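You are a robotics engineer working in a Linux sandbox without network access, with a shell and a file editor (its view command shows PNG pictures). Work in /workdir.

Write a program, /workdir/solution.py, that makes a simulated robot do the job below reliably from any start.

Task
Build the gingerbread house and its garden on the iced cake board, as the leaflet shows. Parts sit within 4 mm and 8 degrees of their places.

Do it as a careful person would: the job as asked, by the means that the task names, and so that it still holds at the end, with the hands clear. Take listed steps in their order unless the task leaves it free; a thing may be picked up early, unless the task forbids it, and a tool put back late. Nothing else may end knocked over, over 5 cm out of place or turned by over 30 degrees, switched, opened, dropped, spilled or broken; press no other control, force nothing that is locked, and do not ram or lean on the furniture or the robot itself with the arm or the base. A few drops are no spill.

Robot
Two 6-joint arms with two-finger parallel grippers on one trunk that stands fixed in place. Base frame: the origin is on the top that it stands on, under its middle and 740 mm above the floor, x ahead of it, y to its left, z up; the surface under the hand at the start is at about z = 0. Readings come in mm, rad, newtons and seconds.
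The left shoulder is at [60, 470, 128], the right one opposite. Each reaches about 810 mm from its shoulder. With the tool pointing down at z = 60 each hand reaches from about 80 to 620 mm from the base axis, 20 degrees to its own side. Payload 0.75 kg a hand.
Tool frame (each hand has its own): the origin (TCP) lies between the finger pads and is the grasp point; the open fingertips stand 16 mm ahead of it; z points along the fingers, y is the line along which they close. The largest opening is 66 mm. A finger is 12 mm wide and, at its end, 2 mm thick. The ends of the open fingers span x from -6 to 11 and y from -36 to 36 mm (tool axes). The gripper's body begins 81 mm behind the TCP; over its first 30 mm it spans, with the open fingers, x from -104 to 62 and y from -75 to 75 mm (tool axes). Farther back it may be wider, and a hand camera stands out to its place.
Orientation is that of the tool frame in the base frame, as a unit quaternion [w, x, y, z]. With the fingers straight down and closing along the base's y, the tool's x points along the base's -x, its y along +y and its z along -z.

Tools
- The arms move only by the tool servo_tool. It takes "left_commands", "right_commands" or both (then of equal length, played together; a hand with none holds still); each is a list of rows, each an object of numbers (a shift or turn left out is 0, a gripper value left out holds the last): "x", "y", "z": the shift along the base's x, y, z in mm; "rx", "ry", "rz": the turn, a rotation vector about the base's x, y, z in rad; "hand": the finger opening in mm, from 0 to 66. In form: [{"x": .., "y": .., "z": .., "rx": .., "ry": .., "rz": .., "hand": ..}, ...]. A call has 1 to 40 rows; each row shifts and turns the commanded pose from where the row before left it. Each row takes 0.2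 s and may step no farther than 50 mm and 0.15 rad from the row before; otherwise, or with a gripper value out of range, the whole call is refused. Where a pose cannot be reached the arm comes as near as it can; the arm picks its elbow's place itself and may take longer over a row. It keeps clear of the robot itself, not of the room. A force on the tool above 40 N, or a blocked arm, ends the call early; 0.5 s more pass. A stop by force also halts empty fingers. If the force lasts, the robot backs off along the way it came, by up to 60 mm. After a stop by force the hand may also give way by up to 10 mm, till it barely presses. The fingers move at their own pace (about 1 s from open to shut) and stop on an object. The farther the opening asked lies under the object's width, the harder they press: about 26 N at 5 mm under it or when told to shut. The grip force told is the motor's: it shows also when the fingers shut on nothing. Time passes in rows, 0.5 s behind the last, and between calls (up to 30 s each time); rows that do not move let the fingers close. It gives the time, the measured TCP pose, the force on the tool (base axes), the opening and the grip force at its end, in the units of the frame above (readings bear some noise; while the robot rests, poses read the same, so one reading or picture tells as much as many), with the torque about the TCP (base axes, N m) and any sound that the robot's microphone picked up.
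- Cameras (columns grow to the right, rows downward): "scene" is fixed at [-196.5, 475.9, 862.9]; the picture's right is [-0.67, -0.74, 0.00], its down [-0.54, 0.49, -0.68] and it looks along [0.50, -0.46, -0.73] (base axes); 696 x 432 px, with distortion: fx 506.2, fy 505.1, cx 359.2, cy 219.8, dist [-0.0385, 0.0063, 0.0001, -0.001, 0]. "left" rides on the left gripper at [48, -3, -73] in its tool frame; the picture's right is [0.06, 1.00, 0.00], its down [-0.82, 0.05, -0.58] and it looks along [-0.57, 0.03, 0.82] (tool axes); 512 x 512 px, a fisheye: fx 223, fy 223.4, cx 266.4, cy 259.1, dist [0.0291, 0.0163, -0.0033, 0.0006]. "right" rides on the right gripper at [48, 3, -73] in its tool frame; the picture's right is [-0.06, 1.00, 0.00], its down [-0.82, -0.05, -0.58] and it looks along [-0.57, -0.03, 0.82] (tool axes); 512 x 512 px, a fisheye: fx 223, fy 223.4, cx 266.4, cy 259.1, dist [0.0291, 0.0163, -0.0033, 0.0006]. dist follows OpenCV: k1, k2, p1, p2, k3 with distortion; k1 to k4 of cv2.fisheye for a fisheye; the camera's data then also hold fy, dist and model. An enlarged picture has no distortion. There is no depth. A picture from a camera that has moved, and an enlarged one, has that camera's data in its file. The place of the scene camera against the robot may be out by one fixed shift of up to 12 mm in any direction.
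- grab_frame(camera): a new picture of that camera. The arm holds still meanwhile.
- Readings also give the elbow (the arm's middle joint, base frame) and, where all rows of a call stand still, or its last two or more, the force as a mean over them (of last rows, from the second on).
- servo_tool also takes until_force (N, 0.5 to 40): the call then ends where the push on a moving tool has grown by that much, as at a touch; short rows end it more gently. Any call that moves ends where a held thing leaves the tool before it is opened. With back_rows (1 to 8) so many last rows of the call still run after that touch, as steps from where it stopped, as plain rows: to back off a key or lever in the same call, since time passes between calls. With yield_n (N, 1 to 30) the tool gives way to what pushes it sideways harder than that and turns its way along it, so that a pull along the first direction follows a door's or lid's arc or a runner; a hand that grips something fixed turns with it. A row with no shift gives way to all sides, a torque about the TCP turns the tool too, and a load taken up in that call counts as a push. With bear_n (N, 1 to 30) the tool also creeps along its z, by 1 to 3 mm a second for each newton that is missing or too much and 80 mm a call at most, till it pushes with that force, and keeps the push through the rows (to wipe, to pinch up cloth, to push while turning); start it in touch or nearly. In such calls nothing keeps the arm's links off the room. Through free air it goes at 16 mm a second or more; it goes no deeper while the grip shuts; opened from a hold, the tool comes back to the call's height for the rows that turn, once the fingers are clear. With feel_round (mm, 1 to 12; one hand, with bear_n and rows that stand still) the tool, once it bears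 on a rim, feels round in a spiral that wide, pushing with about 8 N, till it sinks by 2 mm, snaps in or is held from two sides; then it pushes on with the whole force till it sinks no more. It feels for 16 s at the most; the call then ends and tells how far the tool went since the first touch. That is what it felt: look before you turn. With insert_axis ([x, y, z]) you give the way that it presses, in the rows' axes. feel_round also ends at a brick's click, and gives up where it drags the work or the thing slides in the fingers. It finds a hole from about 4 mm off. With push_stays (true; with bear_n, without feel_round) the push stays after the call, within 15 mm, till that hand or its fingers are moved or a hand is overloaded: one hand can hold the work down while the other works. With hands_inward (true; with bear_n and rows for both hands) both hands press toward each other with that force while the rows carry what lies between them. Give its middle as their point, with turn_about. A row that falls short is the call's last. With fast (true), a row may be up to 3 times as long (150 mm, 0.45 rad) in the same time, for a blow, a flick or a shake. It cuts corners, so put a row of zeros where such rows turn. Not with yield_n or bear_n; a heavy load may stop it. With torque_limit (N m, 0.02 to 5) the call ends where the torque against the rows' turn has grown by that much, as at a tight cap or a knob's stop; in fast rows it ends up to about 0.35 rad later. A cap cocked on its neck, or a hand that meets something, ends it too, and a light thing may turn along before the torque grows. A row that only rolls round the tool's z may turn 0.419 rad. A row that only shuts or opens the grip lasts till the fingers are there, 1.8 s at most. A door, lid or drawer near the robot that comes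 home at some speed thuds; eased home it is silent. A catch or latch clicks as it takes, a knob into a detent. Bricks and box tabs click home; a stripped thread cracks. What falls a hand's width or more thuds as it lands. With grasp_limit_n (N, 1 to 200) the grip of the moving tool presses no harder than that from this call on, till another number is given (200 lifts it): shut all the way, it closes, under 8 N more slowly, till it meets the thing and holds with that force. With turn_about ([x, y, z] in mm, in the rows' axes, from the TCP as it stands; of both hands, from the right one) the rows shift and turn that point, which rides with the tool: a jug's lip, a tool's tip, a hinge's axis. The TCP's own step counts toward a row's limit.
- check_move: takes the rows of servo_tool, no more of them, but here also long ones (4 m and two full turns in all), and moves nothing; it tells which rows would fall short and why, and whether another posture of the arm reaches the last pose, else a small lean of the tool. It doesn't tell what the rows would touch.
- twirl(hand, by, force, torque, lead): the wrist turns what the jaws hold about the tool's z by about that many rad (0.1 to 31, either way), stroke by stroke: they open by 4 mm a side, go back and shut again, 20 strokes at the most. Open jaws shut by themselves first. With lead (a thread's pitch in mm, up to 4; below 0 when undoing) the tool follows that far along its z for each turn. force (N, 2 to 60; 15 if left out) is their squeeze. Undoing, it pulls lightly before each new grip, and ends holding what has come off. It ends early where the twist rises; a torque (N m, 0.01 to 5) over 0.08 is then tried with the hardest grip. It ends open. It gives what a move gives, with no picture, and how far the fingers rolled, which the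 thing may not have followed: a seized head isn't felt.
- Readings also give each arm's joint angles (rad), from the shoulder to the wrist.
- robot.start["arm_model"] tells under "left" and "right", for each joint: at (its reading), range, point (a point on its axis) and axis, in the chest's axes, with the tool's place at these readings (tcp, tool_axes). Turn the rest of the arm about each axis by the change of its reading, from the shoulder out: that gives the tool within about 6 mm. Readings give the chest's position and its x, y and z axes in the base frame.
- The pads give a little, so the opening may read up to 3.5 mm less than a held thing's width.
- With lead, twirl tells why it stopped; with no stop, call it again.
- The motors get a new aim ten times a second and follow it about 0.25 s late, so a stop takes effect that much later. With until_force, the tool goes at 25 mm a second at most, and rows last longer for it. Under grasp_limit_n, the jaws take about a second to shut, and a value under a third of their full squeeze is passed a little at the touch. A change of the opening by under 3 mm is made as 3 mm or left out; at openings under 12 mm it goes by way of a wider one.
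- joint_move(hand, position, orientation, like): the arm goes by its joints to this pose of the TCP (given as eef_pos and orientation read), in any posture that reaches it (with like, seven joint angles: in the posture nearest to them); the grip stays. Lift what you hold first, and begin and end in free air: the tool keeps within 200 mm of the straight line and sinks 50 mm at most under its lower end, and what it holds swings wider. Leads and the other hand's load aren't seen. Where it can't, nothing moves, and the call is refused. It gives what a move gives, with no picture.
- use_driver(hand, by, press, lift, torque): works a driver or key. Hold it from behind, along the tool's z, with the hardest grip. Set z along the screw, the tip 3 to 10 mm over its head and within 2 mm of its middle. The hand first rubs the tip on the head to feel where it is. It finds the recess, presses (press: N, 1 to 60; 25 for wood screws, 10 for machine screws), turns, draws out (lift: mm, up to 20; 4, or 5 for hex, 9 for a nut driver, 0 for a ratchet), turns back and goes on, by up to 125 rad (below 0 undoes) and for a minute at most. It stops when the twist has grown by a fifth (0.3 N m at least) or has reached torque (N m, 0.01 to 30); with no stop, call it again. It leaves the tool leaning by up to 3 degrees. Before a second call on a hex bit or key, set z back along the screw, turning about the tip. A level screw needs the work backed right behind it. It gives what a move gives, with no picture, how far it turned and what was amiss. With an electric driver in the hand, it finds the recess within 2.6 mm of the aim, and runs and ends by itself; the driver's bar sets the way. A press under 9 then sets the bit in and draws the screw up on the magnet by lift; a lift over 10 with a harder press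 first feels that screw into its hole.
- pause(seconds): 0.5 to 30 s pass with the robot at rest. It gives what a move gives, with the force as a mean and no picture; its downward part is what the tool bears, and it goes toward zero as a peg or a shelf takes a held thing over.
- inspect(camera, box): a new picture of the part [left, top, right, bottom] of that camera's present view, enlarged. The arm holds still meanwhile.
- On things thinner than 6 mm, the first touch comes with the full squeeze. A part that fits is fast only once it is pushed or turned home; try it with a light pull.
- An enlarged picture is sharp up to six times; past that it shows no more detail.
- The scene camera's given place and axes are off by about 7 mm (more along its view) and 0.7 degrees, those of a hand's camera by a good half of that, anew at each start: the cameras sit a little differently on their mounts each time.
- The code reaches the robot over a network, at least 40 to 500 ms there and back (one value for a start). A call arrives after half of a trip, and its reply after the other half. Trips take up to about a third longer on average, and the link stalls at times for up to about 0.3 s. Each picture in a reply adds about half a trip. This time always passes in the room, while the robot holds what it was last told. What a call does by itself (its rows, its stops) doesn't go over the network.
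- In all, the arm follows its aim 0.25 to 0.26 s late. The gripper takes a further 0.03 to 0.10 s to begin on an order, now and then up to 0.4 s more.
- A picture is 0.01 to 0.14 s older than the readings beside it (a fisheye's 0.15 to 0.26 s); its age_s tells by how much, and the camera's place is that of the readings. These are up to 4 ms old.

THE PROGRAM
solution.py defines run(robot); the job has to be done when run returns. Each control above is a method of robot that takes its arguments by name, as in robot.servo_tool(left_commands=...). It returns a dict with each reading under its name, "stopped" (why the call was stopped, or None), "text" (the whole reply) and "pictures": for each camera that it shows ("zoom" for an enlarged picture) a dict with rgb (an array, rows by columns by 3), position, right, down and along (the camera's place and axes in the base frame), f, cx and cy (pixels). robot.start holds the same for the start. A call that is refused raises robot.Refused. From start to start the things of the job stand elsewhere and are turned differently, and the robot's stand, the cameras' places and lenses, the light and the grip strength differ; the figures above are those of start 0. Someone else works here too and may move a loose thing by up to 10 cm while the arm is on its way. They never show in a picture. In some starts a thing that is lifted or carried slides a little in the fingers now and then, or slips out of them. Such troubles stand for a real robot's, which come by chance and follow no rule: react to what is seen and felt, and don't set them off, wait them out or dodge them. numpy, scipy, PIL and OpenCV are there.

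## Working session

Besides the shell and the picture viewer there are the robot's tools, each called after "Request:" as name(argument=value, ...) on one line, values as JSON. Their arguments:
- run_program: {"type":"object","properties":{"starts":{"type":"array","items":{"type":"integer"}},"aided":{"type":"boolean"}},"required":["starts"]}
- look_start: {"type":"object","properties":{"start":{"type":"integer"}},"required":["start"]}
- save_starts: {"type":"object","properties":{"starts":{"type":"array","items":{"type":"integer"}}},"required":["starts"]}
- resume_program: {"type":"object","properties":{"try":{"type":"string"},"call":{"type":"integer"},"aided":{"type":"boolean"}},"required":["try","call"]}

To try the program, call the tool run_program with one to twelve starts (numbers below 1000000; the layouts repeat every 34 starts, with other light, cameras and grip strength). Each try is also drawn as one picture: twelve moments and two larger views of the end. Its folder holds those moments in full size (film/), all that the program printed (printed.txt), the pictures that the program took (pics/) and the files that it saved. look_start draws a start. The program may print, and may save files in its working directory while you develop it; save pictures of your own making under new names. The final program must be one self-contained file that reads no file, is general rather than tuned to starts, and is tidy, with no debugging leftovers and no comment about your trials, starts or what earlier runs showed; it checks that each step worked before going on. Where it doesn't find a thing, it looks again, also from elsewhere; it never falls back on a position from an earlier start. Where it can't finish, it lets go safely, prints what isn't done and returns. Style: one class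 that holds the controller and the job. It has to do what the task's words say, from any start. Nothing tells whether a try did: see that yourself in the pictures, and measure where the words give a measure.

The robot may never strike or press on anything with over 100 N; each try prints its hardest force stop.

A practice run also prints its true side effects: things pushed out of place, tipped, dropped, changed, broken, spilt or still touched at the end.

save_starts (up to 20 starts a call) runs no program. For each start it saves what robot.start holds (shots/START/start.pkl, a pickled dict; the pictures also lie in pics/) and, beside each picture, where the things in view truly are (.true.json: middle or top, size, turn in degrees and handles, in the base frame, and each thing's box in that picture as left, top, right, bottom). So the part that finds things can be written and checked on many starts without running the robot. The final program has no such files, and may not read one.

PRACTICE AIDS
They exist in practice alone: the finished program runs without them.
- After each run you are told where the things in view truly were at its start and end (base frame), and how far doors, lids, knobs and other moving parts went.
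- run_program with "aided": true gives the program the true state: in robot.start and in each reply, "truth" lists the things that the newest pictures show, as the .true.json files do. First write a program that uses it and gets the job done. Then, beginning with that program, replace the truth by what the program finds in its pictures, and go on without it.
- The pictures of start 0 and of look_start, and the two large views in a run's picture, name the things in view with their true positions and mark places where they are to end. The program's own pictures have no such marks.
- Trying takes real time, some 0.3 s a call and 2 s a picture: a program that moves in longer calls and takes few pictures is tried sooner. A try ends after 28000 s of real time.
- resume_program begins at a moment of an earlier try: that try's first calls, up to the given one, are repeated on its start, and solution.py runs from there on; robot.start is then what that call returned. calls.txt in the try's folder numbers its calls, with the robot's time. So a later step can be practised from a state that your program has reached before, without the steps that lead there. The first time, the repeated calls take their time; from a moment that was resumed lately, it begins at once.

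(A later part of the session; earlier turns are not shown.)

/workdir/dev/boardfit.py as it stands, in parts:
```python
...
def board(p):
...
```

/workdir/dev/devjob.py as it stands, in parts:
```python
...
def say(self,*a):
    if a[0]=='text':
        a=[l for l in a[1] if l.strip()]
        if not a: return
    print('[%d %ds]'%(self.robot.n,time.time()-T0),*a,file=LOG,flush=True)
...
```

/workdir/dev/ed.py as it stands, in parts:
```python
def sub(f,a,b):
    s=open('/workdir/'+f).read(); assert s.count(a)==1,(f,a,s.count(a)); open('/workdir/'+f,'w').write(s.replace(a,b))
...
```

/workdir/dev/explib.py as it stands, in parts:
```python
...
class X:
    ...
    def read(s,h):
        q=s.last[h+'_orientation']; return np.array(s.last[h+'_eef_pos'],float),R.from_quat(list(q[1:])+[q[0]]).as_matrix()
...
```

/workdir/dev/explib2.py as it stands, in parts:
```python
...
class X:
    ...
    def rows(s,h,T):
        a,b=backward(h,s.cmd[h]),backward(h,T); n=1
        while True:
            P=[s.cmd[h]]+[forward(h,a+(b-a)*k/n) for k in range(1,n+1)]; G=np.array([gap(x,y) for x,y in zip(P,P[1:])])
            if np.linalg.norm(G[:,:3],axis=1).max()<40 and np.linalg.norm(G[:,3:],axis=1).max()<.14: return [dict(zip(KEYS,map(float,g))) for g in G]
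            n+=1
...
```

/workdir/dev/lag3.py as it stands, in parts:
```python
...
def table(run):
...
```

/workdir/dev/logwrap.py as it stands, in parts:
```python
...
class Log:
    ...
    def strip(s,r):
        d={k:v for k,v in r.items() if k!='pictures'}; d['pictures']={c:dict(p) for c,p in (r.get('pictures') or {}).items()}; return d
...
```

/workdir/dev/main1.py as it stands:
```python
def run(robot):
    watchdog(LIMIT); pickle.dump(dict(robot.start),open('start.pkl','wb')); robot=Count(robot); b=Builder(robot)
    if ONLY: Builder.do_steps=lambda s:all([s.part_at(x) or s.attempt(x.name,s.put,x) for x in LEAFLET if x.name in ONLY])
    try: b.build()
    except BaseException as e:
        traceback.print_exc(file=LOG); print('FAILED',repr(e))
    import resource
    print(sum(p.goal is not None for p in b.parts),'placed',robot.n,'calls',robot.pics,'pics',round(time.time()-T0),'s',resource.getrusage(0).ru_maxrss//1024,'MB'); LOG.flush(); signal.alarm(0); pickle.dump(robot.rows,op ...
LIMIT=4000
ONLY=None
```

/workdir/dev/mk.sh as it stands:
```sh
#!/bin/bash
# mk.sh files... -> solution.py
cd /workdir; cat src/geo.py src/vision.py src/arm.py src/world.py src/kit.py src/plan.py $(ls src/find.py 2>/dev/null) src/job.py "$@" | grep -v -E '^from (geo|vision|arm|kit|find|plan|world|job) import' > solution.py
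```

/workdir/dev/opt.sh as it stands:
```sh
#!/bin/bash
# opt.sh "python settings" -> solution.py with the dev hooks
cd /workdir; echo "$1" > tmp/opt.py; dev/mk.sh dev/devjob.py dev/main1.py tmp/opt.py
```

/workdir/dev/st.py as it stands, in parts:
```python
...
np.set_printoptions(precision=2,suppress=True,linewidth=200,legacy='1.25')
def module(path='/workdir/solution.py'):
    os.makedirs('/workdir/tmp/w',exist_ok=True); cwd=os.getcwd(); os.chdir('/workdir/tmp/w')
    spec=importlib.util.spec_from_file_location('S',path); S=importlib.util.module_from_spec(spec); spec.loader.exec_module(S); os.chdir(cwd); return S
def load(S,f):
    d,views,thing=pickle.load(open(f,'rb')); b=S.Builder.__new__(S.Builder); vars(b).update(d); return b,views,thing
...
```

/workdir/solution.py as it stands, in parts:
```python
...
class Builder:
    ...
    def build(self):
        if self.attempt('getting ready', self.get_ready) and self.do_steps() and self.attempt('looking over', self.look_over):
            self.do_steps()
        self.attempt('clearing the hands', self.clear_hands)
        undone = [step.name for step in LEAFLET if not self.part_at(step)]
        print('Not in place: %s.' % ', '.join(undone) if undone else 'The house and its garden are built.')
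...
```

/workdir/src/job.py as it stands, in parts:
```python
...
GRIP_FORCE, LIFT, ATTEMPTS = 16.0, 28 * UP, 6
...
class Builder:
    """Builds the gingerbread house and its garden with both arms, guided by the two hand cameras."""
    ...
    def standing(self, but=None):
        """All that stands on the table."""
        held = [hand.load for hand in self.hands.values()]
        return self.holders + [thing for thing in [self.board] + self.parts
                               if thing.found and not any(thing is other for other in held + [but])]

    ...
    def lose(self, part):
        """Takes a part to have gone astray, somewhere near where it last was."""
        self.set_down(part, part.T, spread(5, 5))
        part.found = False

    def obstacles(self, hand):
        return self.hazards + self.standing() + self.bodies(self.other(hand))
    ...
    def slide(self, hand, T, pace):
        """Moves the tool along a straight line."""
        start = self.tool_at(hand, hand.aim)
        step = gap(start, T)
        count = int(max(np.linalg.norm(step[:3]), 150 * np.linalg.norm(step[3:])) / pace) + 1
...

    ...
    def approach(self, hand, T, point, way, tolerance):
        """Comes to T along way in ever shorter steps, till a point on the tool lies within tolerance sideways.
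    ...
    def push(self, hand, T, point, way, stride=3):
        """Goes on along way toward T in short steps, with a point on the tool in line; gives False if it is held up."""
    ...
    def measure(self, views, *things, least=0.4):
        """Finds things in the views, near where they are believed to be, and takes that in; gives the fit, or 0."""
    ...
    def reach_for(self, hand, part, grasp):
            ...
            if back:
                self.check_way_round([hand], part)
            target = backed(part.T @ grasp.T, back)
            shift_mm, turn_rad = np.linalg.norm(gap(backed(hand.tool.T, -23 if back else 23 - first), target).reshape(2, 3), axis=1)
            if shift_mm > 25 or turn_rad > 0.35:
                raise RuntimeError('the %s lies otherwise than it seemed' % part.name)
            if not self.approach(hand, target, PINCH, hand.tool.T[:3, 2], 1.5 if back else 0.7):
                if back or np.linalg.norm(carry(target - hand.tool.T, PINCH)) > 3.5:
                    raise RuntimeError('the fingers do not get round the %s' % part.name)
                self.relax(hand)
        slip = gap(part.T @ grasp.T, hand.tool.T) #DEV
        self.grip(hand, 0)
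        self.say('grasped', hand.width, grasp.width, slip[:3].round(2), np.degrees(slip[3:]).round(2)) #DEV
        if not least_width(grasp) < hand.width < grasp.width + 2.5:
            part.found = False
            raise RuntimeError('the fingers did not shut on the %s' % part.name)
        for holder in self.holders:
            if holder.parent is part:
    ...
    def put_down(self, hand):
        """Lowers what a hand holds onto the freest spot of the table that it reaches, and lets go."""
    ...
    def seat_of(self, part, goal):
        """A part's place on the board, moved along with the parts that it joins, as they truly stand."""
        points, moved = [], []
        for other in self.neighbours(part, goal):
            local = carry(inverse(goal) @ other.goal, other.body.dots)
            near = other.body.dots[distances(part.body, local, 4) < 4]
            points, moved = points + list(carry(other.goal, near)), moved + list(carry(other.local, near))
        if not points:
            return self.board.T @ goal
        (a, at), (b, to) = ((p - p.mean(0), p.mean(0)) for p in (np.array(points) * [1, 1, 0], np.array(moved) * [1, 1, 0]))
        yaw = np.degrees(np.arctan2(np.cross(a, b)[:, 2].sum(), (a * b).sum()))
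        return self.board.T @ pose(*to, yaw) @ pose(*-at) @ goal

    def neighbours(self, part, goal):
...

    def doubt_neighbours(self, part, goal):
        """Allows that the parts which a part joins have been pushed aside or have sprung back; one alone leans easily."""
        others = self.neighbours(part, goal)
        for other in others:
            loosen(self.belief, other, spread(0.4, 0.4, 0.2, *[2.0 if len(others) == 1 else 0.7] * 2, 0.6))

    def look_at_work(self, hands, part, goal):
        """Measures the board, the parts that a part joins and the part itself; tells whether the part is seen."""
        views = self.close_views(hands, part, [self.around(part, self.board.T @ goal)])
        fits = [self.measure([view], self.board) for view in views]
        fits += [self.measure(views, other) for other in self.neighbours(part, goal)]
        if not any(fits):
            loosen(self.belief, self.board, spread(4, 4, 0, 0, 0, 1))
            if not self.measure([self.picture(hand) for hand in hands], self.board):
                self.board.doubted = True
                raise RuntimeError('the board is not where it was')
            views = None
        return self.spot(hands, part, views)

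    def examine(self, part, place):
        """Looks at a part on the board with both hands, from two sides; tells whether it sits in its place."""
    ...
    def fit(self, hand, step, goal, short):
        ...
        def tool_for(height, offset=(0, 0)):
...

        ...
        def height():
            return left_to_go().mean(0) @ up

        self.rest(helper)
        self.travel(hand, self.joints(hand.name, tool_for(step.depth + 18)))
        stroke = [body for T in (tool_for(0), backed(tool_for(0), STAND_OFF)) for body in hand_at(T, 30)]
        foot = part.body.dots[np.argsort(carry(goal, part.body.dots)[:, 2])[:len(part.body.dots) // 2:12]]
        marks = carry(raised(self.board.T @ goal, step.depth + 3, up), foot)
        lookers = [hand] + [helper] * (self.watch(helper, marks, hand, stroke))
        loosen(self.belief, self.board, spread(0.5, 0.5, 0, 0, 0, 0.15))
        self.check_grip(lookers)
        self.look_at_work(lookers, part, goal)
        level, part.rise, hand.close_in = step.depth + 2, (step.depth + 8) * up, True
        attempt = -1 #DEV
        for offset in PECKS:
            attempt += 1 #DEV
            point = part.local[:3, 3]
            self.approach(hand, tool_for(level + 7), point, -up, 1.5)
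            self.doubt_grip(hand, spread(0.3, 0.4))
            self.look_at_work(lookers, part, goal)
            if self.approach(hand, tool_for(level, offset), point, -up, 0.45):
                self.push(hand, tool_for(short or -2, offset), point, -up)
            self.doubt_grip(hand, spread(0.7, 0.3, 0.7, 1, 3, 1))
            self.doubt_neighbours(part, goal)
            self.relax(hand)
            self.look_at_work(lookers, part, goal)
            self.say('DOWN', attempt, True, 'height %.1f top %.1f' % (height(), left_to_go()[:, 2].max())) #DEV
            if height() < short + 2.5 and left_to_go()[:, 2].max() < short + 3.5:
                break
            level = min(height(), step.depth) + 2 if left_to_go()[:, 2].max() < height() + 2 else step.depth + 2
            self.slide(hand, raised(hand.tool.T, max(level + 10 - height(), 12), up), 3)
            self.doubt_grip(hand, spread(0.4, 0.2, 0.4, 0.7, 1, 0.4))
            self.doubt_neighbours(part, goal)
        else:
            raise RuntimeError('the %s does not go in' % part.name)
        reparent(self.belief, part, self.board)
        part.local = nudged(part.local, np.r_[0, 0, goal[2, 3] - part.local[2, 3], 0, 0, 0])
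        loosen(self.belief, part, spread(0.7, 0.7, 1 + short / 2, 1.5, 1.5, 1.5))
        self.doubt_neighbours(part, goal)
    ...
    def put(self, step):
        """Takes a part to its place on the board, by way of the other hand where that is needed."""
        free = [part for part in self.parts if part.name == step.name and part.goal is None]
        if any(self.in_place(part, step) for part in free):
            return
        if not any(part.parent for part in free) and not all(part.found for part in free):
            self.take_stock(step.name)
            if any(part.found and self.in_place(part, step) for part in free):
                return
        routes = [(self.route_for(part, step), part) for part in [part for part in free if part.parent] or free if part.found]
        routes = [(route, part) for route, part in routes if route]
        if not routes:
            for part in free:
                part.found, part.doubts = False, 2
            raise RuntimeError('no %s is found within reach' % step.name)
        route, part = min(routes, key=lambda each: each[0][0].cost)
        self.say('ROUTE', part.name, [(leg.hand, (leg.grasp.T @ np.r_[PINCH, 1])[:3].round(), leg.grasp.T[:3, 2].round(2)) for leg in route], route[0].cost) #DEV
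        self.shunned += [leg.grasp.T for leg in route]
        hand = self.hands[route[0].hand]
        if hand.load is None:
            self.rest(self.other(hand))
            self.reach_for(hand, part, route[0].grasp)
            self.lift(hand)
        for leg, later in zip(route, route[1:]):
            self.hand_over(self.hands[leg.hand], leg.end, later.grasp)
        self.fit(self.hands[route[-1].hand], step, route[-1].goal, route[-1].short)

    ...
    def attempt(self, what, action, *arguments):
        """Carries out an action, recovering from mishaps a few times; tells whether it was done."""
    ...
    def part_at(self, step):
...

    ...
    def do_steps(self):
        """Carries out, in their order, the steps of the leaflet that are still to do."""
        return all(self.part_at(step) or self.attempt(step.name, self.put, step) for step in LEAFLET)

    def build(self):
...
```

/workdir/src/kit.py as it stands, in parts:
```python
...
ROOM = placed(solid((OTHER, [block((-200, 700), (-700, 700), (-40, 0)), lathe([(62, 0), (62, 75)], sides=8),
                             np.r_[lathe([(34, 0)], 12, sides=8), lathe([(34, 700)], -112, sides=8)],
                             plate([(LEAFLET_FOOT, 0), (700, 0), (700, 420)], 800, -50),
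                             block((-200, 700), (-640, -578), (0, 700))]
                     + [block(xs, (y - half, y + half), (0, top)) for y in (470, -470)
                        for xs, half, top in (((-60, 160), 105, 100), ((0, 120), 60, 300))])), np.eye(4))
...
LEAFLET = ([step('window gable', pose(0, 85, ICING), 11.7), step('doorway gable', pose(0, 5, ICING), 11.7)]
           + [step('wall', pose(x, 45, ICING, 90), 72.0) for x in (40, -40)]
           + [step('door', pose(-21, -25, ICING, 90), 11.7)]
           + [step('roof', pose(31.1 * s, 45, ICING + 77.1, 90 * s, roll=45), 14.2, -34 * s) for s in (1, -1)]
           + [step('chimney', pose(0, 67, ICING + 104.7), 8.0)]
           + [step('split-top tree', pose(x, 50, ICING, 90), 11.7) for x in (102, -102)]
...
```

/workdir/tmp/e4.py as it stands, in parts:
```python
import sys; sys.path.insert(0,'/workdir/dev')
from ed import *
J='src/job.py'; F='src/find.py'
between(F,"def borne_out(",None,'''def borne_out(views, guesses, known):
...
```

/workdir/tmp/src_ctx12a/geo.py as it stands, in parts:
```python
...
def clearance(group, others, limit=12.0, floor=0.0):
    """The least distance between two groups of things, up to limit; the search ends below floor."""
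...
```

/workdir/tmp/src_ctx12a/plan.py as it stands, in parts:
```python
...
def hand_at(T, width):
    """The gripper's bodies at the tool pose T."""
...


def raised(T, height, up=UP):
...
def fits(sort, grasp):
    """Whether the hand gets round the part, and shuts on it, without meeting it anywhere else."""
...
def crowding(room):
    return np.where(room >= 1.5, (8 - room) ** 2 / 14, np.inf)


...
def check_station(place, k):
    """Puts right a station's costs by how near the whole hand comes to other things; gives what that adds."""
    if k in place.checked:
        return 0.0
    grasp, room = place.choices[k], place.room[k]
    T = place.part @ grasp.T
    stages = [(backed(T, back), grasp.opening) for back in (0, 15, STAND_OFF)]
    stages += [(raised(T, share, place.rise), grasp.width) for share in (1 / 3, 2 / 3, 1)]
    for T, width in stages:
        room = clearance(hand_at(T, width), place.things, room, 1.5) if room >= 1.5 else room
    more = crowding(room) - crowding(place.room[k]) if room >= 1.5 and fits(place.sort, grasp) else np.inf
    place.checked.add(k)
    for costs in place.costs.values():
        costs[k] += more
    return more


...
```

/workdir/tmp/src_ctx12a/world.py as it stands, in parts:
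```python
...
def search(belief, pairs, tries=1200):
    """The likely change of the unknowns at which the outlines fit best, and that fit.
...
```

```bash
cd /workdir; cp -r src tmp/src_ctx12b; cat > tmp/e5.py <<'E'
import sys; sys.path.insert(0,'/workdir/dev')
from ed import *
J='src/job.py'
sub('src/plan.py',"return np.where(room >= 1.5, (8 - room) ** 2 / 14, np.inf)","return np.where(room >= 1.5, (8 - room) ** 2 / 14 + 2 * np.maximum(3.5 - room, 0) ** 2, np.inf)")
sub(J,"""                    raise RuntimeError('the fingers do not get round the %s' % part.name)
""","""                    part.found = False
                    raise RuntimeError('the fingers do not get round the %s' % part.name)
""")
sub(J,"""    def doubt_neighbours(self, part, goal):""",'''    def doubted_supports(self, part, goal):
        """The parts that a part joins, that nothing else holds in place, and that were not seen at the last look."""
        return [other for other in self.neighbours(part, goal) if other.doubts and not self.neighbours(other, other.goal)]

    def doubt_neighbours(self, part, goal):''')
sub(J,"""        fits += [self.measure(views, other) for other in self.neighbours(part, goal)]
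""","""        for other in self.neighbours(part, goal):
            fits.append(self.measure(views, other))
            other.doubts = int(not fits[-1])
""")
sub(J,"""            self.look_at_work(lookers, part, goal)
            if self.approach(""","""            self.look_at_work(lookers, part, goal)
            if self.doubted_supports(part, goal):
                raise RuntimeError('what the %s joins is not to be seen in its place' % part.name)
            self.say('ROOM', part.name, clearance(hand_at(tool_for(short), hand.width), self.standing(), 8, -9)) #DEV
            if clearance(hand_at(tool_for(short), hand.width), self.standing(), 1) < 0.8:
                raise RuntimeError('there is no room for the fingers as they hold the %s' % part.name)
            if self.approach(""")
sub(J,"self.slide(hand, raised(hand.tool.T, max(level + 10 - height(), 12), up), 3)","self.push(hand, tool_for(max(level + 10, height() + 12)), point, up, 6)")
sub(J,"""        free = [part for part in self.parts if part.name == step.name and part.goal is None]
        if any(self.in_place""","""        free = [part for part in self.parts if part.name == step.name and part.goal is None]
        for hand in self.hands.values():
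            if hand.load and hand.load.name != step.name:
                self.put_down(hand)
        for other in self.doubted_supports(free[0], step.place):
            if not self.examine(other, other.goal):
                other.goal = None
                return
        if any(self.in_place""")
sub(J,'''"""Takes a part to its place on the board, by way of the other hand where that is needed."""''','''"""Takes a part to its place on the board, by way of the other hand where that is needed.

        If a part that it joins has come out of its place, it only notes that."""''')
sub(J,"""        return all(self.part_at(step) or self.attempt(step.name, self.put, step) for step in LEAFLET)
""","""        for _ in range(len(LEAFLET) + ATTEMPTS):
            step = next((step for step in self.steps if not self.part_at(step)), None)
            if step is None or not self.attempt(step.name, self.put, step):
                break
        return step is None
""".replace('self.steps','LEAFLET'))
sub('dev/main1.py',"    if ONLY: Builder.do_steps=lambda s:all([s.part_at(x) or s.attempt(x.name,s.put,x) for x in LEAFLET if x.name in ONLY])\n","    if ONLY: LEAFLET[:]=[x for x in LEAFLET if x.name in ONLY]\n")
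E
python3 tmp/e5.py; dev/opt.sh "LIMIT=5000; ONLY=None"; cat > dev/fakes.sh <<'E'
#!/bin/bash
# fakes.sh starts... : fake robot on several layouts, two at a time
cd /workdir; printf '%s\n' "$@" | xargs -P2 -I{} sh -c 'timeout 280 python3 dev/fake.py {} 270 > tmp/fake{}.out 2>&1'
for s in "$@"; do echo "$s $(tail -1 tmp/fake$s.out) $(grep -c : tmp/fake$s.out) troubles | $(grep -E 'ROUTE|ROOM' tmp/fake$s/log.txt | python3 -c "
import sys,re
o=[]
for l in sys.stdin:
    if 'ROUTE' in l: o.append(re.search(r'ROUTE (..)',l)[1]+''.join(x[0] for x in re.findall(r'left|right',l)).upper()+'%.0f'%float(l.split()[-1]))
    elif float(l.split()[-1])<4 and '(' not in o[-1]: o[-1]+='(%.1f)'%float(l.split()[-1])
print(' '.join(o))")"; done
E
chmod +x dev/fakes.sh; dev/fakes.sh 2 3 5 8 10 14 16 18
```

```text
2 17 placed 978 calls 245 pics 72 s 264 MB 0 troubles | wiL0 doL0 waL1(3.6) waL1(3.6) doR1 roL2 roL5 chR0 spRL9 spR1 poRL10(3.2) poR4(1.6) feR3 feR1 loR1 caR1 caR0
3 17 placed 1066 calls 258 pics 105 s 268 MB 0 troubles | wiL0 doL0 waLRLR17(3.6) waL1(3.7) doR1 roLRL16 roL1 chR0 spR1 spRL9 poR4(1.6) poRL10(3.3) feR1 feR1 loR0 caR0 caR0
5 17 placed 1038 calls 252 pics 95 s 281 MB 0 troubles | wiL0 doL0 waLRLR17(3.5) waL1(3.6) doR1 roR3 roL3 chR0 spR0 spRL9 poR4(1.6) poRL10(3.3) feR1 feR2 loR0 caR0 caR0
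8 17 placed 1031 calls 252 pics 86 s 276 MB 0 troubles | wiL0 doL0 waLR14 waL1(3.6) doR1 roLRL16 roL2 chR0 spR1 spRL9 poR4(1.6) poRL10(3.3) feR1 feR2 loR0 caR0 caR0
10 17 placed 1066 calls 258 pics 101 s 272 MB 0 troubles | wiL0 doL0 waLRLR17(3.5) waL1(3.7) doR1 roLRL16 roL2 chR0 spR1 spRL9 poR4(1.6) poRL10(3.3) feR1 feR1 loR0 caR0 caR0
14 17 placed 1066 calls 258 pics 96 s 265 MB 0 troubles | wiL0 doL0 waLRLR17(3.6) waL1(3.6) doR1 roLRL16 roL1 chR0 spR1 spRL9 poR4(1.6) poRL10(3.3) feR1 feR2 loR0 caR0 caR0
16 17 placed 934 calls 238 pics 61 s 244 MB 0 troubles | wiL0 doL0 waL1(3.8) waL1(3.9) doR1 roL1 roL1 chR2 spR3 spR1 poR7 poR4(1.6) feR1 feR1 loR0 caR0 caR0
18 17 placed 1065 calls 258 pics 107 s 279 MB 0 troubles | wiL0 doL0 waLRLR17(3.7) waL1(3.7) doR1 roLRL16 roL3 chR1 spR1 spRL9 poR4(1.7) poRL10(3.3) feR1 feR2 loR0 caR0 caR0
```

```bash
cd /workdir; sed -i 's|for share in (1 / 3, 2 / 3, 1)\]|for share in (0, 1 / 3, 2 / 3, 1)]|' src/plan.py; dev/opt.sh "LIMIT=5000; ONLY=None"; dev/fakes.sh 0 1 4 6 7 9 11 12; grep -h 'ROUTE pointed' tmp/fake0/log.txt tmp/fake1/log.txt runs/021_start138/log.txt | sed 's/array//g; s/  */ /g' | cut -c1-200
```

```text
0 17 placed 988 calls 247 pics 87 s 253 MB 0 troubles | wiLR7 doL1 waLR12 waLR13 doR1 roL2 roL3 chR1 spR0 spR0 poR4 poR4 feR1 feR2 loR0 caR0 caR1
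1 17 placed 1070 calls 258 pics 108 s 273 MB 0 troubles | wiL0 doL0 waLRLR17(3.5) waL1(3.5) doR1 roLRL16 roL1 chR1 spR1 spRL9 poR4 poRL10(3.8) feR1 feR1 loR0 caR0 caR0
4 17 placed 996 calls 246 pics 83 s 274 MB 0 troubles | wiL0 doL0 waLR14 waL1(3.5) doR1 roR10(3.7) roL1 chR0 spR1 spRL9 poR4 poRL10(3.8) feR1 feR1 loR0 caR0 caR0
6 17 placed 1067 calls 258 pics 95 s 267 MB 0 troubles | wiL0 doL0 waLRLR17(3.6) waL1(3.7) doR1 roLRL16 roL1 chR0 spR1 spRL9 poR4 poRL10(3.7) feR1 feR2 loR0 caR0 caR0
7 17 placed 1051 calls 257 pics 81 s 374 MB 0 troubles | wiL0 doL0 waL1(3.8) waL1(3.7) doL4 roL2 roLRL15 chR0 spR0 spR0 poR5 poR5 feRL10 feRL11 loR0 caRL10 caRL10
9 17 placed 1072 calls 258 pics 87 s 272 MB 0 troubles | wiL0 doL0 waLRLR17(3.5) waL1(3.6) doR1 roLRL16 roL3 chR0 spR1 spRL9 poR4 poRL10(3.8) feR1 feR1 loR0 caR0 caR0
11 17 placed 977 calls 243 pics 106 s 244 MB 0 troubles | wiL0 doL0 waL3 waL1(3.7) doR1 roL7 roL3 chR0 spR1 spRL9 poR4 poRL10(3.7) feR1 feR2 loR0 caR0 caR0
12 17 placed 980 calls 243 pics 83 s 247 MB 0 troubles | wiL1 doL0 waLR12 waL2 doR1 roR3 roL3 chR0 spR0 spR4 poR4 poRL10(3.8) feR1 feR1 loR0 caR0 caR0
[618 52s] ROUTE pointed tree [('right', ([-13., 0., 28.]), ([ 0.26, 0. , -0.97]))] 4.045360001834544
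[680 55s] ROUTE pointed tree [('right', ([-13., 0., 28.]), ([ 0.26, 0. , -0.97]))] 3.8827616347601572
[675 58s] ROUTE pointed tree [('right', ([-13., 0., 28.]), ([ 0.26, 0. , -0.97]))] 3.9957283827346792
[740 63s] ROUTE pointed tree [('right', ([ 4., 0., 46.]), ([-0.71, 0. , -0.71])), ('left', ([-14., 0., 28.]), ([ 0.5 , 0. , -0.87]))] 9.972478932211583
[646 1391s] ROUTE pointed tree [('right', ([ 0., 0., 55.]), ([ 0.71, 0. , -0.71])), ('left', ([14., 0., 19.]), ([-0.5 , 0. , -0.87]))] 9.83916388574741
[736 1583s] ROUTE pointed tree [('right', ([ 0., 0., 60.]), ([ 0., 0., -1.]))] 3.705793851046609
```

```bash
cd /workdir; cat > tmp/mv.py <<'E'
import pickle,glob,numpy as np
for d in sorted(glob.glob('/workdir/runs/02[01]_*')+glob.glob('/workdir/runs/01[678]_*')):
    try: st=pickle.load(open(d+'/start.pkl','rb'))['truth']; rows=pickle.load(open(d+'/rows.pkl','rb'))
    except Exception as e: continue
    out={}
    for k,r in enumerate(rows[:110]):
        for t in r[2].get('truth') or []:
            c=[s for s in st if s['name']==t['name']]
            if c:
                e=min(np.linalg.norm(np.array(s['centre'])-t['centre']) for s in c)
                if e>6 and t['centre'][2]<66: out.setdefault(t['name'],(k,round(e),t['centre']))
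    if out: print(d[-12:],out)
E
python3 tmp/mv.py | cut -c1-250
```

```text
020_start103 {'chocolate door biscuit': (85, 10, [215.0, -206.0, 42.0])}
020_start104 {'gingerbread fence': (90, 10, [284.0, -302.0, 37.0])}
020_start106 {'chocolate door biscuit': (87, 9, [215.0, -205.0, 41.0])}
020_start107 {'gingerbread fence': (88, 10, [291.0, -212.0, 37.0])}
```

```bash
cd /workdir; cat > src/main.py <<'E'


def run(robot):
    Builder(robot).build()
E
cat > src/head.py <<'E'
"""Builds the gingerbread house and its garden on the iced cake board.

Both hand cameras first calibrate the arms on the board and survey the table. Each part is then picked up, handed over
in mid-air where one arm cannot do it all, and led into its place under the eyes of both cameras. Lengths are in mm.
"""
E
cat > dev/final.sh <<'E'
#!/bin/bash
# final.sh -> solution.py without the dev hooks
cd /workdir; python3 - <<'P'
import re
out=[]
for n in 'head geo vision arm world kit plan find job main'.split():
    L=[l for l in open('src/%s.py'%n).read().split('\n') if not l.endswith('#DEV') and not re.match(r'from (geo|vision|arm|kit|find|plan|world|job) import',l)]
    out.append('\n'.join(L).strip('\n'))
s=out[0]+'\n'+'\n\n\n'.join(out[1:])+'\n'
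open('solution.py','w').write(re.sub(r'\n{4,}','\n\n\n',s))
P
E
chmod +x dev/final.sh; dev/final.sh; wc solution.py; python3 -m pyflakes solution.py 2>&1 | head; python3 - <<'E'
import ast,re,collections
s=open('/workdir/solution.py').read(); t=ast.parse(s)
names=collections.Counter(re.findall(r'[A-Za-z_]\w*',re.sub(r'""".*?"""','',s,flags=re.S)))
print('once:',[n for n,c in names.items() if c==1 and (re.search(r'def %s\b|\b%s( =|,.* =|=)'%(n,n),s))])
for k,l in enumerate(s.split('\n'),1):
    if len(l)>125: print(k,len(l),end='; ')
for f in ast.walk(t):
    if isinstance(f,ast.FunctionDef):
        st={n.id for n in ast.walk(f) if isinstance(n,ast.Name) and isinstance(n.ctx,ast.Store)}|{a.arg for a in f.args.args}
        ld={n.id for n in ast.walk(f) if isinstance(n,ast.Name) and isinstance(n.ctx,ast.Load)}
        if st-ld-{'_'}: print('\nunused',f.name,st-ld-{'_'},end='')
E
grep -n 'WOOD\|radial\|\.read\b' solution.py | cut -c1-140
```

```text
  2217  15002 118987 solution.py
python3.13: No module named pyflakes
218:        if view.model == 'radial':
245:BLUE, WHITE, GINGER, COCOA, GREEN, RED, YELLOW, STRIPED, BLACK, WOOD, OTHER = range(11)
289:            WOOD: lambda: ramp(deep, 0.12, 0.24) * ramp(warm, -0.05, 0.03) * ramp(warm, 0.45, 0.33),
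1440:        mount = inverse(read) @ as_view(self.robot.start['pictures'][name]).readTraceback (most recent call last):
  File "<stdin>", line 2, in <module>
    return compile(source, filename, mode, flags,
                   _feature_version=feature_version, optimize=optimize)
  File "<unknown>", line 2188
    for step, part, fit in zip(steps, parts, seen):
    ^^^
IndentationError: expected an indented block after 'for' statement on line 2187
```

```bash
cd /workdir && ls && wc -l src/*.py && cat dev/final.sh dev/opt.sh dev/fakes.sh
```

```text
dev
pics
runs
shots
solution.py
src
start0
tmp
    72 src/arm.py
   232 src/find.py
   235 src/geo.py
     5 src/head.py
   874 src/job.py
   188 src/kit.py
     4 src/main.py
   266 src/plan.py
   195 src/vision.py
   181 src/world.py
  2252 total
#!/bin/bash
# final.sh -> solution.py without the dev hooks
cd /workdir; python3 - <<'P'
import re
out=[]
for n in 'head geo vision arm world kit plan find job main'.split():
    L=[l for l in open('src/%s.py'%n).read().split('\n') if not l.endswith('#DEV') and not re.match(r'from (geo|vision|arm|kit|find|plan|world|job) import',l)]
    out.append('\n'.join(L).strip('\n'))
s=out[0]+'\n'+'\n\n\n'.join(out[1:])+'\n'
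open('solution.py','w').write(re.sub(r'\n{4,}','\n\n\n',s))
P
#!/bin/bash
# opt.sh "python settings" -> solution.py with the dev hooks
cd /workdir; echo "$1" > tmp/opt.py; dev/mk.sh dev/devjob.py dev/main1.py tmp/opt.py
#!/bin/bash
# fakes.sh starts... : fake robot on several layouts, two at a time
cd /workdir; printf '%s\n' "$@" | xargs -P2 -I{} sh -c 'timeout 280 python3 dev/fake.py {} 270 > tmp/fake{}.out 2>&1'
for s in "$@"; do echo "$s $(tail -1 tmp/fake$s.out) $(grep -c : tmp/fake$s.out) troubles | $(grep -E 'ROUTE|ROOM' tmp/fake$s/log.txt | python3 -c "
import sys,re
o=[]
for l in sys.stdin:
    if 'ROUTE' in l: o.append(re.search(r'ROUTE (..)',l)[1]+''.join(x[0] for x in re.findall(r'left|right',l)).upper()+'%.0f'%float(l.split()[-1]))
    elif float(l.split()[-1])<4 and '(' not in o[-1]: o[-1]+='(%.1f)'%float(l.split()[-1])
print(' '.join(o))")"; done
```

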